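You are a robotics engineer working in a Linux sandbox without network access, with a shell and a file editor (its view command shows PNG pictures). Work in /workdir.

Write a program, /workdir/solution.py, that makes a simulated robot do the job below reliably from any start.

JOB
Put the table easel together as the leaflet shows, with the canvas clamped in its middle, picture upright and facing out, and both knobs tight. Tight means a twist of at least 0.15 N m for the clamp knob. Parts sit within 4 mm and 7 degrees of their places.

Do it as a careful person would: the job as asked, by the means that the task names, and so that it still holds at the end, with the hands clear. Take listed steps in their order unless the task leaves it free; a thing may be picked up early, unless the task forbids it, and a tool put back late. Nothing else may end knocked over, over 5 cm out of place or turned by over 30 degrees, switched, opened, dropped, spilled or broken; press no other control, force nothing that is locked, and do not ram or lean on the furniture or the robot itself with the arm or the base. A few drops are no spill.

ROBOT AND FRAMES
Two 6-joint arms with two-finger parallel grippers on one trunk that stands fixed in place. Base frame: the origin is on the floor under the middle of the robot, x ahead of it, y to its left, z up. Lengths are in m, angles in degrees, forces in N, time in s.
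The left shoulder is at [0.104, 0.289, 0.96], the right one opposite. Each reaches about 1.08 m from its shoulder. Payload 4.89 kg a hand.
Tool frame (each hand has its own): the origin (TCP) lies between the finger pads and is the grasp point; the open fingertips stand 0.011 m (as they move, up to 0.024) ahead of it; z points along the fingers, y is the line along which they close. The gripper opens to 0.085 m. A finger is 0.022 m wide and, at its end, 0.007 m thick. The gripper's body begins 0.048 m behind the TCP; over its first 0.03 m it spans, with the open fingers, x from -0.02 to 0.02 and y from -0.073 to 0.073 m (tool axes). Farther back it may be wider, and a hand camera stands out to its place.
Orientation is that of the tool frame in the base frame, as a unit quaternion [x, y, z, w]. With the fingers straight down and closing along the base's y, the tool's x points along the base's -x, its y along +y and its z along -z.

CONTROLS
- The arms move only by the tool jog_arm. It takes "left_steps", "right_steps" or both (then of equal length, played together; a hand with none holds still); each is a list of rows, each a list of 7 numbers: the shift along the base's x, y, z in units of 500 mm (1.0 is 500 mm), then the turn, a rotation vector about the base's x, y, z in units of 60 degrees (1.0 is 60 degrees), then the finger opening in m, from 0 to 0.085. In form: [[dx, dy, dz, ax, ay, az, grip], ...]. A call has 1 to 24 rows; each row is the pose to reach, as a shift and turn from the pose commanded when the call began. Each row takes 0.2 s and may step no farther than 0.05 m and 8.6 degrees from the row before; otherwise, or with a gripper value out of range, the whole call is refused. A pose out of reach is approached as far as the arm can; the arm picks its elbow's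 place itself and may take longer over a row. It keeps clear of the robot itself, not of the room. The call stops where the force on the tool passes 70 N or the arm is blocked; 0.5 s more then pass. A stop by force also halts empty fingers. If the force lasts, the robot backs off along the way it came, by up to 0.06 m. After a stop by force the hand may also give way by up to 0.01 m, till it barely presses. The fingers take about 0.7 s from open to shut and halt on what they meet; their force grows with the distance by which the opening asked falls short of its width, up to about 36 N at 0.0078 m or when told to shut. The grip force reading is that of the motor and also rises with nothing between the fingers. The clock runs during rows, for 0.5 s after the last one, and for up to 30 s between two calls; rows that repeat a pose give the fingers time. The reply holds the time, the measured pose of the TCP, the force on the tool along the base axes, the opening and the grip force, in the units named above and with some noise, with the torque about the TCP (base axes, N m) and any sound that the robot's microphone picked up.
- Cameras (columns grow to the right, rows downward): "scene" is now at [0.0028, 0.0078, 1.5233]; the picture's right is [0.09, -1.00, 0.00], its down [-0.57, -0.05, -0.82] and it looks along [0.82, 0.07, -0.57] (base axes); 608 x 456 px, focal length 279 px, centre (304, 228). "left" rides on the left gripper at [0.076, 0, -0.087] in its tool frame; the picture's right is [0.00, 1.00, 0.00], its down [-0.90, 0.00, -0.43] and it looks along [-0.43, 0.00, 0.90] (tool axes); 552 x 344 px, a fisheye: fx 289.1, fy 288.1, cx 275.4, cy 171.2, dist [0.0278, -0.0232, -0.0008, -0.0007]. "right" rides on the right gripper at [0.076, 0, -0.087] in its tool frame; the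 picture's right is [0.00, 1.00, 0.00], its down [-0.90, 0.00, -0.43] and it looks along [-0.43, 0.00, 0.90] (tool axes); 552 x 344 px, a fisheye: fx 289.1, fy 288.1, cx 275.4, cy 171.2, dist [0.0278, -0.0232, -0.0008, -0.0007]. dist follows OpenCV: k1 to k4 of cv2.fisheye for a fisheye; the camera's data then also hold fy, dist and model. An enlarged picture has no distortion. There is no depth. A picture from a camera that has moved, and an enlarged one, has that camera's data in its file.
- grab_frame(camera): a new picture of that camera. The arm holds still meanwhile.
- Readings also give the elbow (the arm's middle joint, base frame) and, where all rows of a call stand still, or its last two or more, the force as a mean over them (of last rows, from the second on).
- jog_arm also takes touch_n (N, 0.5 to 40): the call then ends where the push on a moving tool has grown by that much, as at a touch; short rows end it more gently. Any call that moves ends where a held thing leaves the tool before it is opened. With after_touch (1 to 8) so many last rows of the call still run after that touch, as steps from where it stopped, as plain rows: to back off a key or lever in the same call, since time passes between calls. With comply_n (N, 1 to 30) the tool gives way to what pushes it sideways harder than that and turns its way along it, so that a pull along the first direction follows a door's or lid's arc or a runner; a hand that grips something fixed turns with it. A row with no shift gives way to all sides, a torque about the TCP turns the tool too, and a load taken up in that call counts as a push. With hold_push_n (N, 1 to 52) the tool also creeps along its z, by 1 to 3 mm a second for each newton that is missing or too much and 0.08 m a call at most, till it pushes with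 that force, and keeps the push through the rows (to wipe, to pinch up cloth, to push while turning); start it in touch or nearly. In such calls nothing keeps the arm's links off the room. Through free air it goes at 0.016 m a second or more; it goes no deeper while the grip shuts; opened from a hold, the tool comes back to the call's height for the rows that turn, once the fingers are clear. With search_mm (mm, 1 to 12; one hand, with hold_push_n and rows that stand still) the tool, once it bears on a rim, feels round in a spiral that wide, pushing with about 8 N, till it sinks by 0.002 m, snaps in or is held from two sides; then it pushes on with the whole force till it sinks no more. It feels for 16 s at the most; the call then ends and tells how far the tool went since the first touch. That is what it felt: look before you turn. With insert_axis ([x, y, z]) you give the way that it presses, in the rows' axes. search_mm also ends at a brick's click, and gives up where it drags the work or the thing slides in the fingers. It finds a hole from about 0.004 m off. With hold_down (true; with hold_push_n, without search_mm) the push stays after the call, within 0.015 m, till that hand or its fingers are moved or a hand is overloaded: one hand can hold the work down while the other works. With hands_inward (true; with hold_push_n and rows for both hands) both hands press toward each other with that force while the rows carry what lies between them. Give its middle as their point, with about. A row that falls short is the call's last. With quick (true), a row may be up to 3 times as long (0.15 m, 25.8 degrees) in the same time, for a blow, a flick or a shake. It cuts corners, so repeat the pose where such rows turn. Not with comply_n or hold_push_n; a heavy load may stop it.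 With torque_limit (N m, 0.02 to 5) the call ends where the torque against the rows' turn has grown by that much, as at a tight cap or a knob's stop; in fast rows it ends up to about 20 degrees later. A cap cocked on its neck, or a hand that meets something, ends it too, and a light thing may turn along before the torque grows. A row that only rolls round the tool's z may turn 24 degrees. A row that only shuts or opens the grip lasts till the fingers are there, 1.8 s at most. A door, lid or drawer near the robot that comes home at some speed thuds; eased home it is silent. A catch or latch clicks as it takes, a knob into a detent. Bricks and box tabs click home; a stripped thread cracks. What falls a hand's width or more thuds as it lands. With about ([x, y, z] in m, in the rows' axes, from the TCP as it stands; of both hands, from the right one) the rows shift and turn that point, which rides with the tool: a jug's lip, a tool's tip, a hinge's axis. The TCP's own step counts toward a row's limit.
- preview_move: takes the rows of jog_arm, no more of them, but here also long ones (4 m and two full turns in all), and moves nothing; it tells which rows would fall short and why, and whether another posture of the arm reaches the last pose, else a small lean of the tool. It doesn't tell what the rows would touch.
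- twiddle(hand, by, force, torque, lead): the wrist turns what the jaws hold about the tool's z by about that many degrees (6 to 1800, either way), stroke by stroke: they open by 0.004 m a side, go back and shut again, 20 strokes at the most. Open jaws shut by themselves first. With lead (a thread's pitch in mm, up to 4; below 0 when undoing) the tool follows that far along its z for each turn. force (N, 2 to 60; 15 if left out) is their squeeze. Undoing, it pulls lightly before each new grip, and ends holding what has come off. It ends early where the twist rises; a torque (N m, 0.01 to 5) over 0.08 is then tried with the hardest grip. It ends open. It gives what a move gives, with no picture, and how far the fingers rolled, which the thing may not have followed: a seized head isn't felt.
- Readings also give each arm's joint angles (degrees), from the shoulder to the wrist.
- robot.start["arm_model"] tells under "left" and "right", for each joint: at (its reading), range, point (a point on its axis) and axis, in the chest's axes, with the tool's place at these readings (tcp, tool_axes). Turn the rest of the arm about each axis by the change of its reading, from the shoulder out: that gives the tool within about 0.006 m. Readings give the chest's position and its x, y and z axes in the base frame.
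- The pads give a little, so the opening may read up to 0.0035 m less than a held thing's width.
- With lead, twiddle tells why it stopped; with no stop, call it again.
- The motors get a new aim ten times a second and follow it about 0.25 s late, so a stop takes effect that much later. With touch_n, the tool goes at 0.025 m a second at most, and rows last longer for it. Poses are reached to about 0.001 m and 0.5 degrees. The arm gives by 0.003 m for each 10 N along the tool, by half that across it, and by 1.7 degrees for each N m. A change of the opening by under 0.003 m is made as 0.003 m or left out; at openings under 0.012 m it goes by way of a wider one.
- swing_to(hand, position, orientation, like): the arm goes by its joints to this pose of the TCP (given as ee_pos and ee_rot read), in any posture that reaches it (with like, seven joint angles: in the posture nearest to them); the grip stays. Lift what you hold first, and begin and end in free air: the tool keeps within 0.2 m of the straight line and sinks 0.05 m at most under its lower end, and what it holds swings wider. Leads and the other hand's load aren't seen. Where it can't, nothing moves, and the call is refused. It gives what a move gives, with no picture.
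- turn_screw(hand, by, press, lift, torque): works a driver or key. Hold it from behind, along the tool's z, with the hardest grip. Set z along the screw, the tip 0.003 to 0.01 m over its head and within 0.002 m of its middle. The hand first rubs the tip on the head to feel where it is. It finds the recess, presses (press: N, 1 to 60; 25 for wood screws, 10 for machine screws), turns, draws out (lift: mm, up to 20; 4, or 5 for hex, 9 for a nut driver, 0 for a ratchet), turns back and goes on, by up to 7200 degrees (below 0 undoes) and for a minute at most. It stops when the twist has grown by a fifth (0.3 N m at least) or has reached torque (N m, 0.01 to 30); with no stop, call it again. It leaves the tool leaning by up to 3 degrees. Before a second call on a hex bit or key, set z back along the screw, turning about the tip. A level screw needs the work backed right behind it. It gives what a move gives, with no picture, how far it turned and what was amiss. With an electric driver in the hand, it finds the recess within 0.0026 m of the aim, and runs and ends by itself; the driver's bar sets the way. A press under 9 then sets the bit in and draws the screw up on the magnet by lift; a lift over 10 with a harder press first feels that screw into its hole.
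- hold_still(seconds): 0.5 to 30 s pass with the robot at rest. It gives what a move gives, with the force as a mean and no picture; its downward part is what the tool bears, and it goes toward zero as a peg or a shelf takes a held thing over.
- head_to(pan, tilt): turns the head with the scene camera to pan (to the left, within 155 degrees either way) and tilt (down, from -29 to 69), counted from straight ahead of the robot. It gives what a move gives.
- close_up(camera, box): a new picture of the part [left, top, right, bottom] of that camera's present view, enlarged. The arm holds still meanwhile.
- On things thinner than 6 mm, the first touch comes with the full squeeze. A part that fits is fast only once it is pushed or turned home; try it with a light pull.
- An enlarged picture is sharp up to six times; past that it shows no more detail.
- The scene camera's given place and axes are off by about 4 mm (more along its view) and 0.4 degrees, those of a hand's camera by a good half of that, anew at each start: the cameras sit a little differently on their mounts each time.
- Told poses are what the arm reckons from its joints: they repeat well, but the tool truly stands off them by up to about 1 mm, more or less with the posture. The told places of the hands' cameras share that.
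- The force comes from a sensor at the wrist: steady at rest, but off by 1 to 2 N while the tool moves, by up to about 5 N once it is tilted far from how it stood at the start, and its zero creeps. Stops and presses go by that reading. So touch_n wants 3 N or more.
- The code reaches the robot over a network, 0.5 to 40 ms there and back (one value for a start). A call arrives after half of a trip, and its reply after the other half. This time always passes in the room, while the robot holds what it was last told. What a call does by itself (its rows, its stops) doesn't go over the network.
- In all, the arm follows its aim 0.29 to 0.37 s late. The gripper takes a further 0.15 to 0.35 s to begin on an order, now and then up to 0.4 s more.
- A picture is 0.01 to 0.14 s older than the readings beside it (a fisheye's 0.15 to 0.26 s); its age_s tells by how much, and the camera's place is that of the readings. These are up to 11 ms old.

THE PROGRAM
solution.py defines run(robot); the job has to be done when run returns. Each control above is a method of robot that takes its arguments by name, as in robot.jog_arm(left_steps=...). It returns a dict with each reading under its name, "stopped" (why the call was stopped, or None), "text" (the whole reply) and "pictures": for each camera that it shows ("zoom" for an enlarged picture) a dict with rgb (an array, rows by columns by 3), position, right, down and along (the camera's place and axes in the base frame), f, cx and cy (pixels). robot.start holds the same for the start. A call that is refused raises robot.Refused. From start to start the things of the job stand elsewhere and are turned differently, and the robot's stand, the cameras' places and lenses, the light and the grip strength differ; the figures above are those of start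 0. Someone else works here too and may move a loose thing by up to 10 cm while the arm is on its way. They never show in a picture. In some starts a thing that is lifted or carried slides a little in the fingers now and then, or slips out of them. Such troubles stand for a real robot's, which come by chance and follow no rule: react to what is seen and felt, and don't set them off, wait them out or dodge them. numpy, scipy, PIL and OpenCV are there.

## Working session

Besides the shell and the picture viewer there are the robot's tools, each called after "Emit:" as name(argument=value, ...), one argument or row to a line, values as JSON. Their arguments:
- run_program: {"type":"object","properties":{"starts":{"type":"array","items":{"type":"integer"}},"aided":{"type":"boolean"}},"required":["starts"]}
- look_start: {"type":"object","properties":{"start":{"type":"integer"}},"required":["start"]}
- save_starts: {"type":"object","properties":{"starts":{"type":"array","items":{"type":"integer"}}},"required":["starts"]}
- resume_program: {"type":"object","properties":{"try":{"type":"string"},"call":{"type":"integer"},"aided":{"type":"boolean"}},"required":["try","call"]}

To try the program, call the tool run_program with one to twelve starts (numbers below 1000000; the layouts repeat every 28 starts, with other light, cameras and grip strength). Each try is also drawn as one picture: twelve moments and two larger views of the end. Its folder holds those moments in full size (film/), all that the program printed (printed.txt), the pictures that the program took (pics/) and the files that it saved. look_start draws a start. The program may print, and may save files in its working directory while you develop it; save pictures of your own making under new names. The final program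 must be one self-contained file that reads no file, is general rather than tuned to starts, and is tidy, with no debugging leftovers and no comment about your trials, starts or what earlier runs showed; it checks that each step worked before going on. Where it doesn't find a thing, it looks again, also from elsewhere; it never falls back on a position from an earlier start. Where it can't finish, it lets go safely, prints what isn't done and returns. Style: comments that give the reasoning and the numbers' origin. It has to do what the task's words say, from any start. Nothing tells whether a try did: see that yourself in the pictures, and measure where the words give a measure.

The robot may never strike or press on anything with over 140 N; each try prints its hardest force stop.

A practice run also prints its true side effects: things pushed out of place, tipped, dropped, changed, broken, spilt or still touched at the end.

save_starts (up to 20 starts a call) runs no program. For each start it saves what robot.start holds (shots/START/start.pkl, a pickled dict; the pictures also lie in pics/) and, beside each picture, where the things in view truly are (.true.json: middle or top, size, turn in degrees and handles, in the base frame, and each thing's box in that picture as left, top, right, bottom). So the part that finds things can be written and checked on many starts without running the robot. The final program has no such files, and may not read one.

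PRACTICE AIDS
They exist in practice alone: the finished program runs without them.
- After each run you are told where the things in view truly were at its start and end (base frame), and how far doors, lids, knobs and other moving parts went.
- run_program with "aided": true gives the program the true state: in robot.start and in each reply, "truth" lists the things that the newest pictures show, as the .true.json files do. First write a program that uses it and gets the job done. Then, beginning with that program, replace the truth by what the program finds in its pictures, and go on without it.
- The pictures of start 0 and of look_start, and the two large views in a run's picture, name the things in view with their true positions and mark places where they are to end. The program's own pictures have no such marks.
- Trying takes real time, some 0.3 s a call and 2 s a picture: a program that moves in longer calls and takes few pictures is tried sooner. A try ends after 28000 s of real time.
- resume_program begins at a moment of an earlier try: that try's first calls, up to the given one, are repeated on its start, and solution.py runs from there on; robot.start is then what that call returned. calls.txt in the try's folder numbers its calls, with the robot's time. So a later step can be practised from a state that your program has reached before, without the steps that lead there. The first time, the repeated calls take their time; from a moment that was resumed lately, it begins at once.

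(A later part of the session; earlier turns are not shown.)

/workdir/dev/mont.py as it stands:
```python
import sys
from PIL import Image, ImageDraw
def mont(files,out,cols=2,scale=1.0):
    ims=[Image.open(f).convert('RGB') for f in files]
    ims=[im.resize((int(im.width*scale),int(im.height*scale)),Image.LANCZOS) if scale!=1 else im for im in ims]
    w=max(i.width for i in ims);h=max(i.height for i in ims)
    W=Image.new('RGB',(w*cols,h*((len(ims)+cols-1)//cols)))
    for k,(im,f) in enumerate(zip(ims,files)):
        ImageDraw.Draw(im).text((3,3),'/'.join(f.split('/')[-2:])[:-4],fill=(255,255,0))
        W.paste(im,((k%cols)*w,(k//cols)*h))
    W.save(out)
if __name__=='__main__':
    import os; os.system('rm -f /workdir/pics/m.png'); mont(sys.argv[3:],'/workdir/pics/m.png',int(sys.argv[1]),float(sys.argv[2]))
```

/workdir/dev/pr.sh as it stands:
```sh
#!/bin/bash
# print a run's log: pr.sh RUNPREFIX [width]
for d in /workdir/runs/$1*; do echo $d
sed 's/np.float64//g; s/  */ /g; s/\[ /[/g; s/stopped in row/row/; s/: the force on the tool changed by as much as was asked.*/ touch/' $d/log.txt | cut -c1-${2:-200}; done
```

View /workdir/runs/021_start58/film.png

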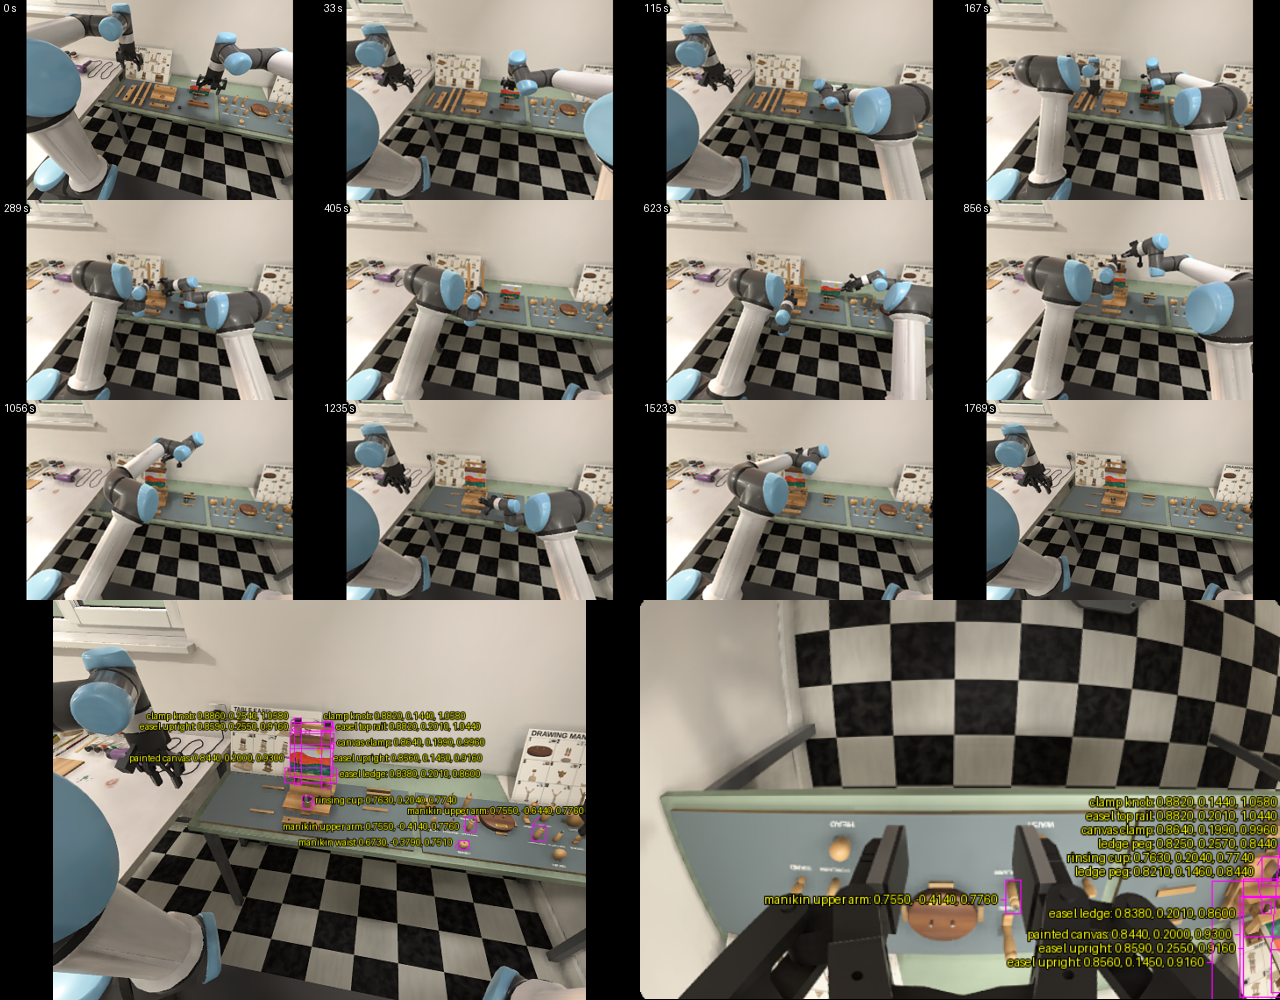

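```bash
cd /workdir/dev; ./pr.sh 021_start58 170 | tail -n +331; ls /workdir/runs/021_start58 | tr '\n' ' '; ls /workdir/runs/021_start58/film; cat /workdir/runs/021_start58/printed.txt | tail -5
```

```text
[1464s c688] sweep [-85, 65]
[1484s c698] stroke -145 -0.01 [0.5 0.8 0.5]
[1496s c702] stroke -145 0.01 [0.1 0.5 1.4]
[1507s c706] stroke -145 0.07 [-0.2 -0. 1.2]
[1519s c710] stroke -145 0.01 [0.2 0.6 2.7]
[1530s c714] stroke -145 0.06 [-0.2 0.3 0.5]
[1535s c716] on stud 4.86
[1542s c719] stroke -145 0.01 [0.4 0.1 1.2]
[1553s c723] stroke -145 -0.01 [0.6 1.1 1.7]
[1565s c727] stroke -145 0.03 [-0. 0.2 1.3]
[1576s c731] stroke -145 0.02 [0.1 0.2 0.8]
[1588s c735] stroke -145 -0.0 [0.6 0.6 0.5]
[1599s c739] stroke -145 0.04 [0.1 0.5 0.8]
[1604s c741] on stud 2.66
[1611s c744] stroke -145 0.05 [-0.1 0.5 1.2]
[1622s c748] stroke -145 -0.0 [0.5 2.5 1.7]
[1634s c752] stroke -145 0.05 [0.7 2.6 2.9]
[1646s c756] stroke -145 0.16 [0.7 2.1 0.9]
[1652s c759] STOP jog_arm row 15 (left hand): the held thing left the tool; the commanded pose is now the measured one
[1655s c759] Setback: a stroke at a knob was stopped.
[1673s c767] best_fit knob 2 1 2 0.61 [100.24 52.94 306.87] r[0.15 10.08 -0.4 ]
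[1673s c767] confirm knob True
[1673s c767] sweep [-60, 40]
[1673s c767] sweep [-85, 60]
[1673s c767] sweep [-85, 65]
[1692s c776] stroke -45 0.2 [-2.9 4.2 3.4]
[1699s c780] stroke -18 0.33 [-2.1 0.9 -0.3]
[1702s c785] seat [-1.42 -0.05 0.92] r[0.19 -0.88 2.01] True
[1702s c785] DONE knob cpu 30
[1702s c785] saved state9.pkl
[1702s c785] == usable cup {'left': [0.0, 0.2, 0.4, 0.55], 'right': [0.2, 0.2, 0.4, 0.41, 0.55, 0.63]} 0.0s
[1702s c785] pick ('left', 0.04, '[4.81 -1.29 41.67] r[-173.26 22.81 30.55]', array([0., 0., 1.]), 'skew', 0, 'passes', 0) 0.0s
[1716s c793] see_lying True [50.08 -256.58 0.19] r[-0.65 0.39 121.88]
[1723s c796] take True left 0.0401 33.5 [0.32 -0. -0.45] r[-0. -0.13 0. ]
[1737s c803] carry [-0.4 -0.54 20.46] r[-0.36 -0.11 -0.02] F[-0.6 0.3 -0.2] T[-0.06 -0.06 0. ]
[1743s c807] see_held 0.82 [(0.75, 140.0), (0.86, 178.0), (0.84, 35.0)] grasp [-4.27 0.68 41.66] r[-0.04 160.84 -0.19]
[1743s c807] joint [-0.57 -4.02 20.95] r[-0.2 -1.07 2.21] F[-0.41 0.19 -0.2 ] T[-0.03 -0.04 -0.01] []
[1746s c808] carry [0.25 -0.49 19.73] r[0.14 0.21 0.06] F[-0.51 0.28 -0.2 ] T[-0.04 -0.08 -0.01]
[1746s c811] see_held 0.82 [(0.75, 145.0), (0.88, 175.0), (0.82, 48.0)] grasp [-4.2 0.51 41.68] r[-0.06 160.82 -0.3 ]
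[1746s c811] joint [0.21 -0.58 19.69] r[0.25 0.24 0.14] F[-0.51 0.28 -0.2 ] T[-0.04 -0.08 -0.01] []
[1748s c812] carry [0.17 0.62 19.69] r[0.25 0.24 0.14] F[-0.71 0.28 -0.3 ] T[-0.05 -0.1 -0.01]
[1749s c813] carry [-0.73 0.15 10.64] r[-0.13 -0.35 -0.28] F[-0.51 0.18 0. ] T[-0.02 -0.05 0. ]
[1752s c814] slide [0.06 0.08 3.34] r[-0.13 -0.35 -0.28] F[0.18 0.51 -0.1 ] T[-0.07 -0.03 -0.03]
[1752s c815] STOP jog_arm row 11 (left hand) touch
[1755s c815] slide [0.44 0.09 -1.06] r[-0.13 -0.35 -0.28] F[-0.6 0.08 1.5 ] T[-0.01 -0.09 0.01]
[1758s c820] seat [-0.43 -0.28 -1.4 ] r[-0.02 0.02 -0.07] True
[1758s c820] DONE cup cpu 9
[1758s c820] saved state10.pkl
[1758s c820] The easel is put together, and both knobs are tight.
calls.txt film film.png log.txt pics printed.txt r001_board.pkl r002_board.pkl r003_board.pkl r004_board.pkl r005_board.pkl r006_board.pkl r007_board.pkl r008_board.pkl r009_board.pkl r010_board.pkl r011_board.pkl r012_board.pkl r013_board.pkl r014_clamp.pkl r016_cup.pkl r018_knob.pkl r020_knob.pkl r022_knob.pkl r025_knob.pkl r028_knob.pkl r030_upright.pkl r031_upright.pkl r034_base.pkl r037_upright.pkl r038_upright.pkl r041_base.pkl r044_peg.pkl r045_peg.pkl r048_peg.pkl r051_peg.pkl r054_base.pkl r057_peg.pkl r058_peg.pkl r061_base.pkl r064_ledge.pkl r065_ledge.pkl r067_ledge.pkl r069_ledge.pkl r072_ledge.pkl r075_upright.pkl r078_canvas.pkl r079_canvas.pkl r082_ledge.pkl r085_clamp.pkl r086_clamp.pkl r088_clamp.pkl r091_clamp.pkl r094_upright.pkl r097_top_rail.pkl r098_top_rail.pkl r100_top_rail.pkl r102_top_rail.pkl r105_upright.pkl r108_knob.pkl r109_knob.pkl r112_knob.pkl r115_upright.pkl r116_upright.pkl r117_upright.pkl r118_upright.pkl r121_knob.pkl r122_knob.pkl r124_knob.pkl r126_knob.pkl r128_knob.pkl r131_knob.pkl r134_knob.pkl r137_knob.pkl r139_knob.pkl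 r140_knob.pkl r143_knob.pkl r146_knob.pkl r149_upright.pkl r150_upright.pkl r151_knob.pkl r153_upright.pkl r156_cup.pkl r157_cup.pkl r160_cup.pkl r163_base.pkl solution.py state.pkl state0.pkl state1.pkl state10.pkl state2.pkl state3.pkl state4.pkl state5.pkl state6.pkl state7.pkl state8.pkl state9.pkl v001_scene_c4.jpg v002_left_c6.jpg v003_left_c8.jpg v004_left_c10.jpg v005_left_c12.jpg v006_right_c15.jpg v007_right_c17.jpg v008_right_c20.jpg v009_right_c23.jpg v010_right_c26.jpg v011_scene_c28.jpg v012_scene_c29.jpg v013_scene_c30.jpg v014_right_c32.jpg v015_right_c34.jpg v016_right_c36.jpg v017_right_c38.jpg v018_right_c40.jpg v019_right_c42.jpg v020_right_c44.jpg v021_right_c47.jpg v022_right_c50.jpg v023_right_c52.jpg v024_scene_c53.jpg v025_right_c55.jpg v026_right_c57.jpg v027_scene_c58.jpg v028_right_c61.jpg v029_right_c67.jpg v030_left_c70.jpg v031_right_c84.jpg v032_left_c85.jpg v033_scene_c86.jpg v034_right_c94.jpg v035_left_c95.jpg v036_scene_c96.jpg v037_left_c105.jpg v038_right_c118.jpg v039_left_c119.jpg v040_scene_c120.jpg v041_right_c128.jpg v042_left_c129.jpg v043_scene_c130.jpg v044_left_c136.jpg v045_right_c147.jpg v046_left_c148.jpg v047_scene_c149.jpg v048_right_c159.jpg v049_left_c160.jpg v050_scene_c161.jpg v051_right_c171.jpg v052_left_c172.jpg v053_scene_c173.jpg v054_right_c181.jpg v055_left_c182.jpg v056_scene_c183.jpg v057_left_c188.jpg v058_right_c199.jpg v059_left_c200.jpg v060_scene_c201.jpg v061_right_c209.jpg v062_left_c210.jpg v063_scene_c211.jpg v064_left_c216.jpg v065_right_c227.jpg v066_left_c228.jpg v067_left_c241.jpg v068_right_c242.jpg v069_right_c258.jpg v070_left_c259.jpg v071_scene_c260.jpg v072_right_c263.jpg v073_left_c264.jpg v074_scene_c265.jpg v075_right_c274.jpg v076_left_c275.jpg v077_scene_c276.jpg v078_right_c282.jpg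 v079_left_c297.jpg v080_right_c298.jpg v081_scene_c299.jpg v082_left_c306.jpg v083_right_c307.jpg v084_scene_c308.jpg v085_right_c312.jpg v086_left_c320.jpg v087_right_c321.jpg v088_right_c334.jpg v089_left_c335.jpg v090_scene_c336.jpg v091_right_c339.jpg v092_left_c340.jpg v093_scene_c341.jpg v094_right_c349.jpg v095_left_c350.jpg v096_scene_c351.jpg v097_left_c357.jpg v098_right_c369.jpg v099_left_c370.jpg v100_left_c380.jpg v101_right_c381.jpg v102_right_c398.jpg v103_left_c399.jpg v104_scene_c400.jpg v105_right_c408.jpg v106_left_c409.jpg v107_scene_c410.jpg v108_left_c415.jpg v109_right_c426.jpg v110_left_c427.jpg v111_scene_c428.jpg v112_right_c438.jpg v113_left_c439.jpg v114_scene_c440.jpg v115_left_c476.jpg v116_left_c501.jpg v117_left_c526.jpg v118_right_c536.jpg v119_left_c537.jpg v120_scene_c538.jpg v121_right_c541.jpg v122_left_c554.jpg v123_right_c555.jpg v124_right_c568.jpg v125_left_c569.jpg v126_left_c579.jpg v127_right_c580.jpg v128_right_c593.jpg v129_left_c594.jpg v130_scene_c595.jpg v131_right_c605.jpg v132_left_c606.jpg v133_scene_c607.jpg v134_right_c617.jpg v135_left_c618.jpg v136_scene_c619.jpg v137_right_c640.jpg v138_right_c642.jpg v139_left_c648.jpg v140_right_c662.jpg v141_left_c663.jpg v142_scene_c664.jpg v143_right_c674.jpg v144_left_c675.jpg v145_scene_c676.jpg v146_right_c678.jpg v147_left_c679.jpg v148_scene_c680.jpg v149_left_c716.jpg v150_left_c741.jpg v151_left_c765.jpg v152_left_c767.jpg v153_right_c783.jpg v154_left_c784.jpg v155_scene_c785.jpg v156_left_c793.jpg v157_right_c805.jpg v158_left_c806.jpg v159_scene_c807.jpg v160_right_c809.jpg v161_left_c810.jpg v162_scene_c811.jpg v163_right_c818.jpg v164_left_c819.jpg v165_scene_c820.jpg 00_0s.png
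01_33s.png
02_115s.png
03_167s.png
04_289s.png
05_405s.png
06_623s.png
07_856s.png
08_1056s.png
09_1235s.png
10_1523s.png
11_1769s.png
Setback: the knob didn't go in.
Setback: the knob didn't go in.
Setback: the knob didn't go in.
Setback: a stroke at a knob was stopped.
The easel is put together, and both knobs are tight.
```

```bash
cd /workdir/dev; R=/workdir/runs/021_start58; python3 mont.py 4 0.6 $R/v061* $R/v075* $R/v076* $R/v077* $R/v079* $R/v082* $R/v083* $R/v084* $R/v157* $R/v158* $R/v163* $R/v165*
```

```text
(no output)
```

View /workdir/pics/m.png

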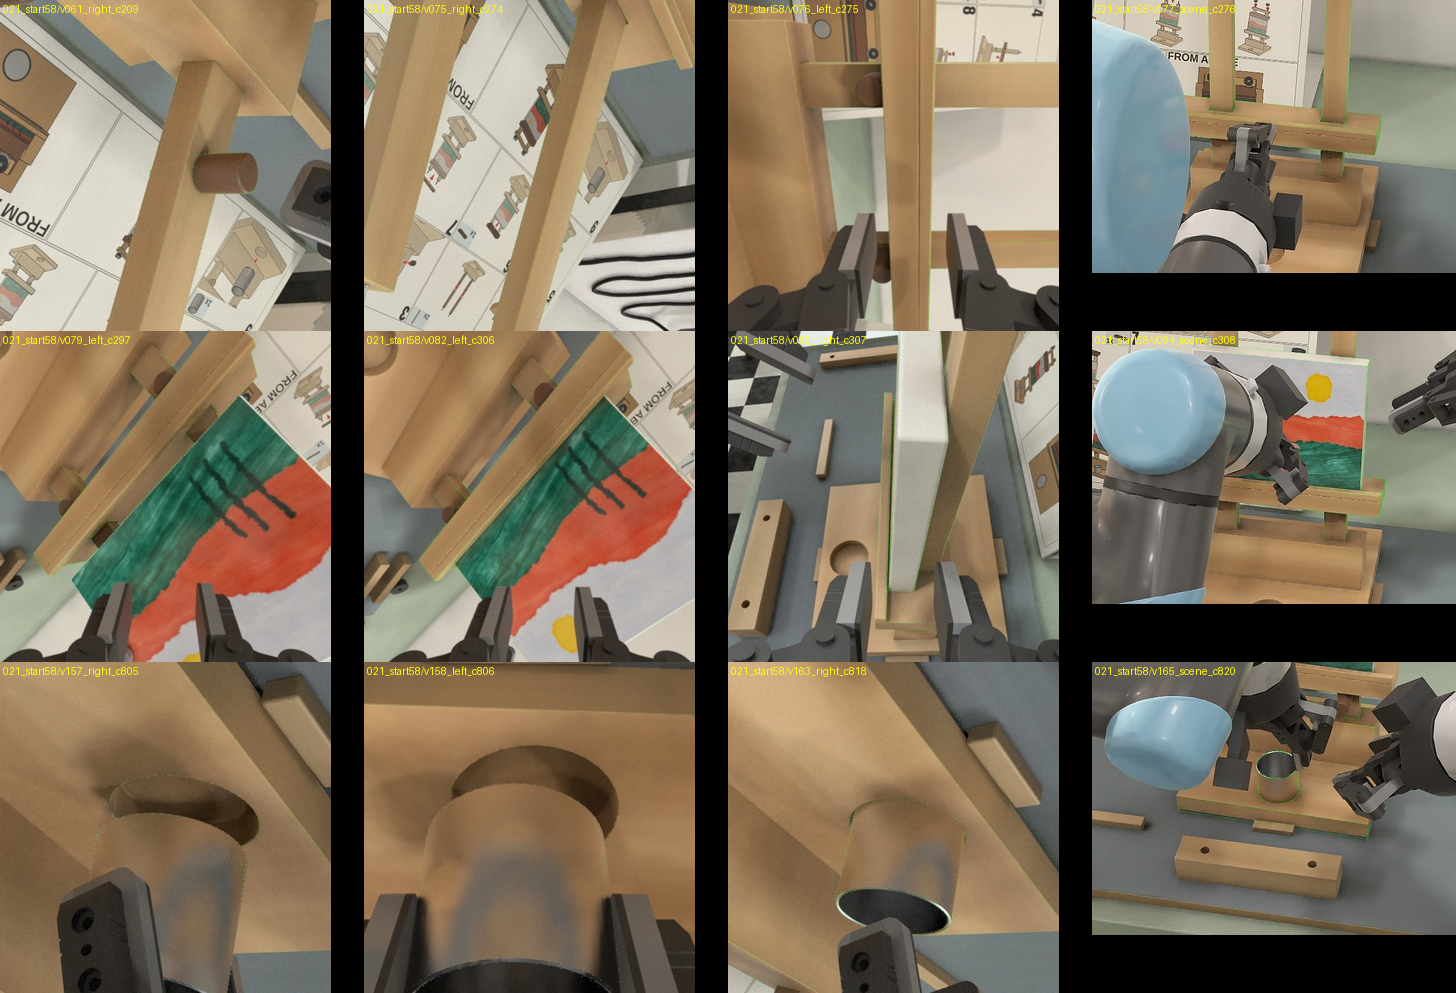

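```bash
cd /workdir/dev; ./pr.sh 021_start56 150 | awk '/state7.pkl/{f=1} f' | grep -v "usable" | head -120
```

```text
[857s c400] saved state7.pkl
[857s c400] pick ('left', 0.028, '[-12.88 7.44 21.41] r[28.7 107.13 -20.1 ]', array([0., 0., 1.]), 'skew', 0, 'passes', 0) 0.0s
[870s c405] see_lying True [-147.99 -304.77 0.39] r[-0.06 -0.1 19.52]
[875s c408] take True left 0.0259 26.6 [-0.1 0. 0.71] r[0. -0.28 -0. ]
[887s c413] carry [0.46 -0.93 20.38] r[-0.16 0.24 -0.27] F[-3.9 5.16 2.02] T[-0.25 0.02 -0.69]
[893s c417] see_held 0.96 [(0.96, 128.0), (0.95, 177.0), (0.0, 0.0)] grasp [-14.6 0.39 21.03] r[0.03 109.56 0.07]
[893s c417] joint [1.58 -0.7 21.21] r[-0.29 0.55 -0.45] F[-3.69 4.87 1.56] T[-0.23 -0.02 -0.65] ['[-0.04 -55.05 -40.61] r[0.01 0.39 0.17]']
[895s c418] carry [-0.48 0.27 19.7 ] r[0.26 0.04 0.32] F[-3.47 5.27 2. ] T[-0.25 0.05 -0.72]
[896s c419] carry [0.08 0.16 16.65] r[-0.24 0.04 0.2 ] F[-3.66 4.47 1.97] T[-0.23 0.04 -0.6 ]
[899s c420] slide [0.44 0.09 8.08] r[-0.15 0.04 0.27] F[-3.83 4.97 1.22] T[-0.18 0.06 -0.66]
[899s c421] STOP jog_arm row 5 (left hand) touch
[901s c421] slide [0.24 0.14 8.04] r[-0.17 0.04 0.11] F[-3.69 4.87 2.67] T[-0.19 0.03 -0.63]
[906s c422] sweep [-65, 55]
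[910s c424] stroke -55 0.01 [-0.1 0.3 0.6]
[912s c425] sweep [-45, 40]
[912s c425] sweep [-65, 55]
[912s c425] sweep [-75, 55]
[934s c435] stroke -130 0.03 [0.2 0.1 0.1]
[944s c439] stroke -130 0.01 [0.4 0.1 0.8]
[955s c443] stroke -130 0.02 [0.4 0. 0.2]
[966s c447] stroke -130 0.03 [0.3 0.5 0.6]
[976s c451] stroke -130 0.04 [-0.2 0.2 0.9]
[980s c453] on stud 5.06
[987s c456] stroke -130 0.03 [0. 0.3 -0.2]
[998s c460] stroke -130 0.01 [0.4 0.7 -0. ]
[1008s c464] stroke -130 -0.02 [0.2 0.2 0.1]
[1019s c468] stroke -130 0.02 [0.7 0.5 -0.1]
[1030s c472] stroke -130 0.04 [0.1 0.2 -0.1]
[1041s c476] stroke -130 0.02 [0.4 0.2 -0. ]
[1045s c478] on stud 3.48
[1052s c481] stroke -130 0.01 [0.3 0.8 2.6]
[1062s c485] stroke -130 0.01 [0.2 0.6 -0.1]
[1073s c489] stroke -130 0.06 [-0. 0.4 0.1]
[1084s c493] stroke -130 0.01 [0.1 0. 0.9]
[1094s c497] stroke -130 0.0 [0.7 0.4 0.1]
[1105s c501] stroke -130 0.29 [-0.8 -2. -0.6]
[1109s c503] on stud 1.56
[1110s c505] STOP jog_arm row 15 (left hand): the held thing left the tool; the commanded pose is now the measured one
[1114s c505] Setback: a stroke at a knob was stopped.
[1134s c514] best_fit knob 2 1 2 0.82 [95.13 -57.53 308.67] r[0.12 10.46 -0.51]
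[1134s c514] confirm knob True
[1134s c514] sweep [-45, 40]
[1134s c514] sweep [-65, 55]
[1134s c514] sweep [-75, 55]
[1146s c520] STOP jog_arm row 15 (left hand): the held thing left the tool; the commanded pose is now the measured one
[1150s c520] Setback: a stroke at a knob was stopped.
[1169s c528] best_fit knob 2 1 2 0.82 [95.38 -58.68 308.82] r[0.39 10.34 -0.54]
[1169s c528] confirm knob True
[1169s c528] sweep [-45, 40]
[1169s c528] sweep [-65, 55]
[1169s c528] sweep [-75, 55]
[1184s c536] STOP jog_arm row 15 (left hand): the held thing left the tool; the commanded pose is now the measured one
[1189s c536] Setback: a stroke at a knob was stopped.
[1208s c545] best_fit knob 2 1 2 0.83 [94.55 -57.04 308.68] r[0.36 10.54 -0.53]
[1208s c545] confirm knob True
[1208s c545] sweep [-45, 40]
[1208s c545] sweep [-65, 55]
[1208s c545] sweep [-75, 55]
[1221s c551] STOP jog_arm row 15 (left hand): the held thing left the tool; the commanded pose is now the measured one
[1225s c551] Setback: a stroke at a knob was stopped.
[1243s c559] best_fit knob 2 1 2 0.84 [95.2 -58.67 308.31] r[0.38 10.63 -0.54]
[1243s c559] confirm knob True
[1243s c559] sweep [-45, 40]
[1243s c559] sweep [-65, 55]
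[1243s c559] sweep [-75, 55]
[1264s c568] stroke -130 0.33 [-2.6 -2.3 0.9]
[1274s c572] stroke -130 0.37 [-2.3 -2.3 0.2]
[1278s c577] seat [0.11 -0.05 0.59] r[-0.11 -0.03 2.25] True
[1278s c577] DONE knob cpu 14
[1278s c577] saved state8.pkl
[1278s c577] Setback: no grasp for the knob.
[1299s c584] best_fit knob 2 1 2 0.82 [180.89 -272.83 5.88] r[32.3 176.92 0.42]
[1299s c584] confirm knob True
[1299s c584] Setback: no grasp for the knob.
[1321s c591] best_fit knob 2 1 2 0.77 [181.07 -273.56 4.44] r[32.2 176.38 0.48]
[1321s c591] confirm knob True
[1321s c591] Setback: no grasp for the knob.
[1342s c598] best_fit knob 2 1 2 0.86 [181.21 -273.36 4.85] r[32.3 176.9 0.17]
[1342s c598] confirm knob True
[1342s c598] Setback: no grasp for the knob.
[1364s c605] best_fit knob 2 1 2 0.85 [181.24 -273.37 5.07] r[32.33 177.06 0.07]
[1364s c605] confirm knob True
[1364s c605] Setback: no grasp for the knob.
[1385s c612] best_fit knob 2 1 2 0.84 [181.13 -273.4 5.1 ] r[32.28 176.78 0.43]
[1385s c612] confirm knob True
[1385s c612] Setback: no grasp for the knob.
[1408s c619] best_fit knob 2 1 2 0.79 [181.13 -273.43 4.96] r[32.21 176.42 0.54]
[1408s c619] confirm knob True
[1408s c619] Setback: no grasp for the knob.
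[1429s c626] best_fit knob 2 1 2 0.8 [181.22 -273.54 4.99] r[32.23 176.54 0.63]
[1429s c626] confirm knob True
[1429s c626] Setback: no grasp for the knob.
[1450s c633] best_fit knob 2 1 2 0.88 [181.12 -273.23 4.87] r[-32.33 -177.06 -0.19]
[1450s c633] confirm knob True
[1450s c633] Setback: no grasp for the knob.
[1450s c633] Not finished: the knob couldn't be put in. Still to be fitted: cup, knob.
```

```bash
cd /workdir/dev; ./pr.sh 021_start60 130 | awk '/state7.pkl/{f=1} f' | grep -v "usable\|carry\|sweep" | awk '/stroke -/{printf "%s/%s ", $4,$5; next} {print}' | head -100
```

```text
[886s c410] saved state7.pkl
[886s c410] pick ('right', 0.028, '[0. -0. 26.33] r[-166.3 68.88 0. ]', array([0., 0., 1.]), 'skew', 0, 'passes', 1) 1.5s
[899s c415] see_lying True [35.36 -363.62 0.84] r[-0.01 -0.59 -114.51]
[906s c418] take True right 0.0285 25.6 [0.08 0. -0.3 ] r[-0. 0.05 0. ]
[919s c425] see_held 0.9 [(0.9, 99.0), (0.9, 159.0)] grasp [0.6 0.13 25.93] r[164.63 -68.19 -1.68]
[927s c428] take True left 0.0275 25.8 [-0.08 0. -0.23] r[0. -0.02 -0. ]
[931s c430] handed to left [-96.08 -174.95 90.4 ] r[16.03 13.68 -78.89]
[950s c440] see_held 0.95 [(0.94, 125.0), (0.95, 208.0), (0.0, 0.0)] grasp [-15.89 0.56 18.62] r[-0.1 98.45 -0.08]
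[950s c440] joint [0.98 -0.12 19.67] r[0.25 -0.21 -0.42] F[-1.58 -0.1 0.32] T[-0.01 -0.04 0.05] ['[-0.03 -55.01 -39.69] r[-0.1 0.3
[957s c443] slide [-0.27 -0.31 9.28] r[-0.32 -0.21 -0.03] F[-1.42 -0.4 0.56] T[-0. -0.02 0.11]
[957s c444] STOP jog_arm row 8 (left hand) touch
[959s c444] slide [-0.02 0.18 6.78] r[-0.32 -0.21 -0.03] F[-1.23 -0.5 1.71] T[0.04 0. 0.13]
-45/-0.02 -115/0.09 -115/0.04 -115/0.04 -115/0.12 -115/0.04 [1037s c475] on stud 5.33
-115/0.01 -115/0.01 -115/0.02 -115/0.04 -115/0.01 -115/0.02 [1103s c500] on stud 3.46
-115/0.08 -115/-0.01 -115/-0.01 -115/0.02 -115/0.06 -115/0.07 [1168s c525] on stud 1.62
-115/0.01 -115/0.39 -115/0.11 -18/0.24 -18/0.32 [1211s c549] seat [0.15 -0.22 0.79] r[0.11 -0.04 1.6 ] True
[1211s c549] DONE knob cpu 9
[1211s c549] saved state8.pkl
[1211s c549] pick ('left', 0.028, '[-12.52 -3.36 25.08] r[-16.34 124.15 8.51]', array([0., 0., 1.]), 'skew', 0, 'passes', 0) 0.0s
[1218s c553] see_lying True [-28.16 -407.27 1.98] r[0.23 -0.03 -11.31]
[1224s c556] take True left 0.0275 26.1 [-0.39 -0. -0.07] r[-0. -0.06 0. ]
[1245s c567] see_held 0.95 [(0.94, 151.0), (0.98, 159.0), (0.86, 30.0)] grasp [-12.21 0.37 25.19] r[0.15 125.49 0.31]
[1245s c567] joint [-1.54 -1.75 21.31] r[-0.71 -0.82 -0.1 ] F[-2.17 -0.21 0.22] T[-0.01 -0.19 0.05] ['[0.08 54.89 -40.74] r[-0.1 0
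[1251s c570] slide [0.7 -0.46 8.35] r[0.08 0.27 0.14] F[-2.04 0.29 -1.08] T[-0.03 -0.15 -0.01]
[1251s c571] STOP jog_arm row 6 (left hand) touch
[1253s c571] slide [0.45 -0.31 8.32] r[0.05 0.16 -0.02] F[-1.85 -0.31 0.68] T[-0.01 -0.21 0.02]
-55/0.02 -140/0.01 -140/0.03 -140/-0.02 -140/0.04 -140/0.0 [1337s c604] on stud 5.0
-140/0.09 -140/0.01 -140/-0.03 -140/-0.01 -140/0.05 -140/-0.04 [1407s c629] on stud 2.03
-140/-0.01 -140/-0.01 -140/0.08 -140/0.06 -140/0.32 -26/0.07 [1468s c654] on stud 0.78
-18/0.02 -30/0.09 -18/0.09 -18/0.12 -18/0.04 -18/0.08 [1504s c679] on stud 0.77
-18/0.05 -27/0.03 -18/0.02 -18/0.09 -18/0.07 -18/-0.01 [1538s c704] on stud 0.79
-18/0.06 -32/0.14 -18/0.07 -18/-0.01 -18/0.08 -18/0.08 [1572s c729] on stud 0.79
-18/0.03 -32/0.08 -18/0.12 -18/0.05 -18/0.11 -18/0.1 [1606s c754] on stud 0.79
-18/0.13 -33/0.06 -18/0.1 -18/0.09 -18/0.09 -18/0.02 [1641s c779] on stud 0.79
-18/0.13 -34/0.12 -18/0.13 -18/0.08 -18/0.01 -18/0.18 [1678s c804] on stud 0.81
-18/0.08 -40/0.38 -18/0.15 -18/0.05 -18/0.12 -18/0.09 [1712s c829] on stud 0.78
-18/0.17 -27/0.03 -18/0.08 -18/0.01 -18/0.08 -18/0.16 [1746s c854] on stud 0.82
-18/0.07 -44/0.35 -18/0.16 -18/0.18 -18/0.14 [1778s c878] seat [-0.17 -0.23 0.98] r[0.13 -1.51 1.65] False
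[1778s c878] Setback: a knob didn't get tight on the rail.
[1792s c884] best_fit knob 2 1 2 0.79 [96.76 55.79 308.72] r[-0.41 10.5 -1.76]
[1792s c884] confirm knob True
[1809s c892] STOP jog_arm row 17 (left hand): the held thing left the tool; the commanded pose is now the measured one
[1814s c892] Setback: a stroke at a knob was stopped.
[1832s c900] best_fit knob 2 1 2 0.51 [100.6 51.54 306.53] r[2.94 9.02 -2.02]
[1832s c900] best_fit knob 2 1 8 0.76 [98.3 48.55 311.89] r[1.19 11.38 -1.93]
[1832s c900] confirm knob True
[1848s c908] STOP jog_arm row 17 (left hand): the held thing left the tool; the commanded pose is now the measured one
[1853s c908] Setback: a stroke at a knob was stopped.
[1871s c916] best_fit knob 2 1 2 0.81 [98.75 54.62 309.07] r[0.07 10.68 -1.79]
[1871s c916] confirm knob True
-140/0.35 -140/0.37 [1908s c934] seat [0.94 -5.45 1.2 ] r[0.91 0.01 0.36] False
[1908s c934] Setback: a knob didn't get tight on the rail.
[1924s c940] best_fit knob 2 1 2 0.74 [98.73 53.06 309.21] r[0.58 11.24 -0.78]
[1924s c940] confirm knob True
-140/0.32 -140/0.32 [1963s c958] seat [-0.15 0.34 1.08] r[-0.26 -0.13 3.27] True
[1963s c958] DONE knob cpu 18
[1963s c958] saved state9.pkl
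[1963s c958] pick ('left', 0.04, '[-0. 0. 42.55] r[109.58 142.8 -0. ]', array([0., 0., 1.]), 'skew', 0, 'passes', 0) 0.0s
[1976s c966] see_lying True [-130.45 -389.02 1.88] r[-0.63 -0.11 -49.72]
[1982s c969] take True left 0.04 25.6 [-0.16 0. -0.36] r[-0. 0.09 0. ]
[2003s c979] see_held 0.88 [(0.89, 203.0), (0.89, 223.0), (0.81, 55.0)] grasp [0.37 0.54 42.92] r[-0.01 -179.62 0.32]
[2003s c979] joint [0.86 -3.58 20.31] r[0.01 -0.02 3.54] F[-0.3 -0.02 -1. ] T[0. -0.05 0. ] []
[2006s c983] see_held 0.89 [(0.91, 193.0), (0.9, 231.0), (0.78, 60.0)] grasp [0.34 0.59 43.06] r[-0.01 -179.84 0.2 ]
[2006s c983] joint [-0.01 0.37 19.85] r[0.26 0.07 -0.05] F[-0.2 -0.02 -1.1 ] T[-0.01 -0.05 0.01] []
[2013s c986] slide [-0.18 -0.43 3.35] r[-0.32 0.05 -0.05] F[-0.92 0.24 -1.1 ] T[-0.03 -0.14 -0.02]
[2013s c987] STOP jog_arm row 12 (left hand) touch
[2016s c987] slide [-0.38 -0.46 -0.85] r[-0.32 0.05 -0.05] F[-0.4 -0.02 0.6 ] T[0.01 -0.13 0. ]
[2019s c992] seat [-0.46 -0.5 -1.34] r[-0. -0.01 0. ] True
[2019s c992] DONE cup cpu 7
[2019s c992] saved state10.pkl
[2019s c992] The easel is put together, and both knobs are tight.
```

```bash
cd /workdir/dev; ./pr.sh 021_start68 130 | awk '/state7.pkl/{f=1} f' | grep -v "usable\|carry\|sweep" | awk '/stroke -/{printf "%s/%s ", $4,$5; next} {print}' | head -100
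```

```text
[879s c409] saved state7.pkl
[879s c409] pick ('right', 0.028, '[0. -0. 26.33] r[-178.46 23.49 0. ]', array([0., 0., 1.]), 'skew', 0, 'passes', 1) 1.3s
[896s c415] see_lying True [12.05 -338.68 0.17] r[-0.38 -0.36 79.62]
[902s c418] take True right 0.026 33.4 [-0.67 0. 0.26] r[-0. 0.24 -0. ]
[916s c424] see_held 0.9 [(0.9, 51.0), (0.9, 125.0)] grasp [-0.91 0.21 21.3 ] r[-178.07 23.44 0.54]
[916s c424] handed to right [-62.15 -9.99 90.62] r[42.13 36.73 -146.34]
[932s c431] see_held 0.92 [(0.91, 126.0), (0.93, 124.0)] grasp [-0.27 0.44 21.79] r[-177.26 23.3 1.72]
[933s c433] STOP jog_arm row 15 (left hand) touch
[938s c434] Setback: the left hand didn't get the knob.
[962s c445] see_held 0.92 [(0.94, 138.0), (0.9, 122.0)] grasp [-0.42 0.13 19.54] r[-177.34 23.32 2.24]
[963s c447] STOP jog_arm row 15 (left hand) touch
[969s c448] Setback: the left hand didn't get the knob.
[996s c462] see_held 0.92 [(0.9, 123.0), (0.93, 122.0)] grasp [0.05 0.17 19.56] r[-176.86 23.24 2.7 ]
[997s c464] STOP jog_arm row 15 (left hand) touch
[1003s c465] Setback: the left hand didn't get the knob.
[1016s c471] STOP jog_arm row 12 (right hand) touch
[1022s c473] set_down [-3.95 -328.96 11.65] r[0.16 0.18 -176.39]
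[1036s c478] best_fit knob 2 1 2 0.39 [-4. -329.7 11.45] r[0.46 2.24 -176.38]
[1036s c478] best_fit knob 2 1 8 0.84 [-4.18 -329.9 0.54] r[-0.32 0.53 -176.39]
[1036s c478] confirm knob True
[1036s c478] pick ('right', 0.028, '[-0. -0. 26.33] r[-178.46 -23.49 -0. ]', array([0., 0., 1.]), 'skew', 0, 'passes', 1) 0.8s
[1042s c481] see_lying True [-3.96 -329.84 0.3 ] r[-0.14 0.52 -176.56]
[1048s c484] take True right 0.028 33.7 [-0.44 -0. 0.32] r[-0. -0.19 0. ]
[1061s c491] see_held 0.91 [(0.95, 115.0), (0.88, 129.0)] grasp [-1.3 0.15 25.72] r[177. 23.3 0.17]
[1069s c494] take True left 0.0276 33.1 [0.59 -0. -0.39] r[0. 0.16 -0. ]
[1072s c496] handed to left [-88.53 -247.22 92.8 ] r[-12.45 18.83 -148.83]
[1091s c506] see_held 0.86 [(0.69, 104.0), (0.94, 210.0), (0.0, 0.0)] grasp [-12.33 0.11 17.94] r[0.12 99.37 0.13]
[1091s c506] joint [-3.96 -0.03 20.55] r[-0.21 -1.22 0.41] F[-2.3 -2.57 -2.57] T[-0.02 -0.46 0.34] ['[-0.43 -54.92 -39.77] r[0.03 
[1094s c510] see_held 0.95 [(0.98, 111.0), (0.94, 208.0), (0.0, 0.0)] grasp [-11.25 -0.01 18.03] r[0.1 99.34 0.13]
[1094s c510] joint [-1.03 -0.47 19.06] r[-0.25 -0.24 -0.15] F[-2.15 -2.97 -2.33] T[-0.01 -0.41 0.41] ['[-0.31 -54.92 -39.67] r[0.0
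[1100s c513] slide [0.48 -0.39 8.67] r[0.15 0.43 0.1 ] F[-2.47 -2.36 -2.19] T[-0. -0.39 0.32]
[1100s c514] STOP jog_arm row 4 (left hand) touch
[1102s c514] slide [0.51 -0.32 7.17] r[0.15 0.27 -0.06] F[-2.6 -2.46 -1.5 ] T[-0.03 -0.42 0.35]
-45/0.02 -95/0.07 -95/0.03 -95/0.03 -95/0.06 -95/0.0 [1170s c546] on stud 5.59
-95/-0.01 -95/0.01 -95/0.1 -95/-0.0 -95/0.01 -95/0.01 [1226s c571] on stud 4.0
-95/0.0 -95/0.02 -95/0.1 -95/0.06 -95/0.04 -95/0.02 [1281s c596] on stud 2.5
-95/0.02 -95/0.01 -95/-0.03 -95/0.05 -95/0.06 -95/0.53 [1337s c621] on stud 1.15
-94/0.65 [1347s c629] seat [-0.12 0.84 0.95] r[-0.49 0.3 1. ] True
[1347s c629] DONE knob cpu 23
[1347s c629] saved state8.pkl
[1347s c629] pick ('left', 0.028, '[13.54 -3.63 24.52] r[-159.83 21.04 66.2 ]', array([0., 0., 1.]), 'skew', 0, 'passes', 2) 0.5s
[1359s c637] see_lying True [63.64 -271.51 0.72] r[0.02 -0.16 172.94]
[1366s c640] take True left 0.026 33.6 [-0.24 -0. -0.11] r[-0. -0.01 -0. ]
[1378s c646] see_held 0.94 [(0.92, 195.0), (0.96, 129.0)] grasp [14.91 -3.43 24.83] r[-161.74 22.31 65.66]
[1379s c648] STOP jog_arm row 19 (right hand) touch
[1385s c649] Setback: the right hand didn't get the knob.
[1399s c656] see_held 0.91 [(0.89, 181.0), (0.93, 132.0)] grasp [14.55 -3.58 24.46] r[-161.96 22.26 65.1 ]
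[1408s c659] take True right 0.0164 33.3 [0.63 0. -2.29] r[0. -0.36 0. ]
[1412s c661] handed to right [-80. -252.95 86.36] r[-27.7 -1.78 97.19]
[1433s c669] see_held 0.85 [(0.87, 127.0), (0.83, 151.0)] grasp [-13.88 -6.74 7.81] r[60.5 79.35 80.01]
[1441s c672] take True left 0.0276 33.6 [-0.18 0. -0.24] r[0. -0.22 -0. ]
[1445s c674] handed to left [-82.72 -63.71 213.53] r[-48.31 -46.39 54.67]
[1480s c690] see_held 0.93 [(0.94, 104.0), (0.93, 200.0), (0.0, 0.0)] grasp [-15.04 0.49 17.39] r[-0.38 97.14 -0.4 ]
[1480s c690] joint [-2.87 0.82 21.56] r[0.24 -0.08 0.41] F[-1.81 -2.79 -2.46] T[-0.02 -0.43 0.36] ['[0.2 55.1 -40.46] r[0.21 0.39 
[1487s c693] slide [0.25 0.05 8.12] r[-0.06 0.33 -0.09] F[-1.59 -2.59 -3.13] T[0.07 -0.44 0.4 ]
[1487s c694] STOP jog_arm row 5 (left hand) touch
[1488s c694] slide [0.2 0.15 8.14] r[-0.06 0.17 -0.09] F[-2.09 -2.68 -1.49] T[0.06 -0.47 0.38]
-55/0.02 -120/0.0 -120/0.0 -120/0.0 -120/-0.01 -120/0.03 [1566s c727] on stud 5.31
-120/0.03 -120/0.06 -120/0.02 -120/0.03 -120/0.04 -120/0.04 [1629s c752] on stud 3.33
-120/-0.0 -120/0.08 -120/0.05 -120/0.04 -120/-0.02 -120/0.05 [1692s c777] on stud 1.28
-120/0.25 -120/0.42 [1712s c789] seat [0.06 0.71 0.92] r[-0.45 0.13 0.94] True
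[1712s c789] DONE knob cpu 15
[1712s c789] saved state9.pkl
[1712s c789] pick ('left', 0.04, '[3.52 -3.52 41.67] r[-157.19 65.11 27.72]', array([0., 0., 1.]), 'skew', 0, 'passes', 0) 0.1s
[1725s c797] see_lying True [-98.13 -378.4 0.21] r[0.75 -0.63 -172.19]
[1732s c800] take True left 0.0392 33.1 [-0.09 -0. 0.49] r[-0. -0.1 0. ]
[1748s c808] see_held 0.87 [(0.89, 172.0), (0.84, 135.0), (0.9, 12.0)] grasp [-5.2 0.32 40.6 ] r[-0.11 160.09 -0.62]
[1748s c808] joint [1.92 -1.65 20.72] r[0.5 -0.06 1.28] F[-1.4 -0.7 0.2] T[0.04 -0.16 0.02] []
[1756s c811] slide [0.69 -0.03 3.03] r[0.02 -0.18 0.03] F[-1.3 -0.6 0.1] T[0.04 -0.16 -0.01]
[1759s c812] slide [0.08 -0.25 -1.16] r[0.13 -0.31 0.05] F[-2.1 -0.29 4.6 ] T[0.07 -0.25 0. ]
[1762s c817] seat [-0.44 -0.52 -1.52] r[-0.05 -0.13 0. ] True
[1762s c817] DONE cup cpu 6
[1762s c817] saved state10.pkl
[1762s c817] The easel is put together, and both knobs are tight.
```

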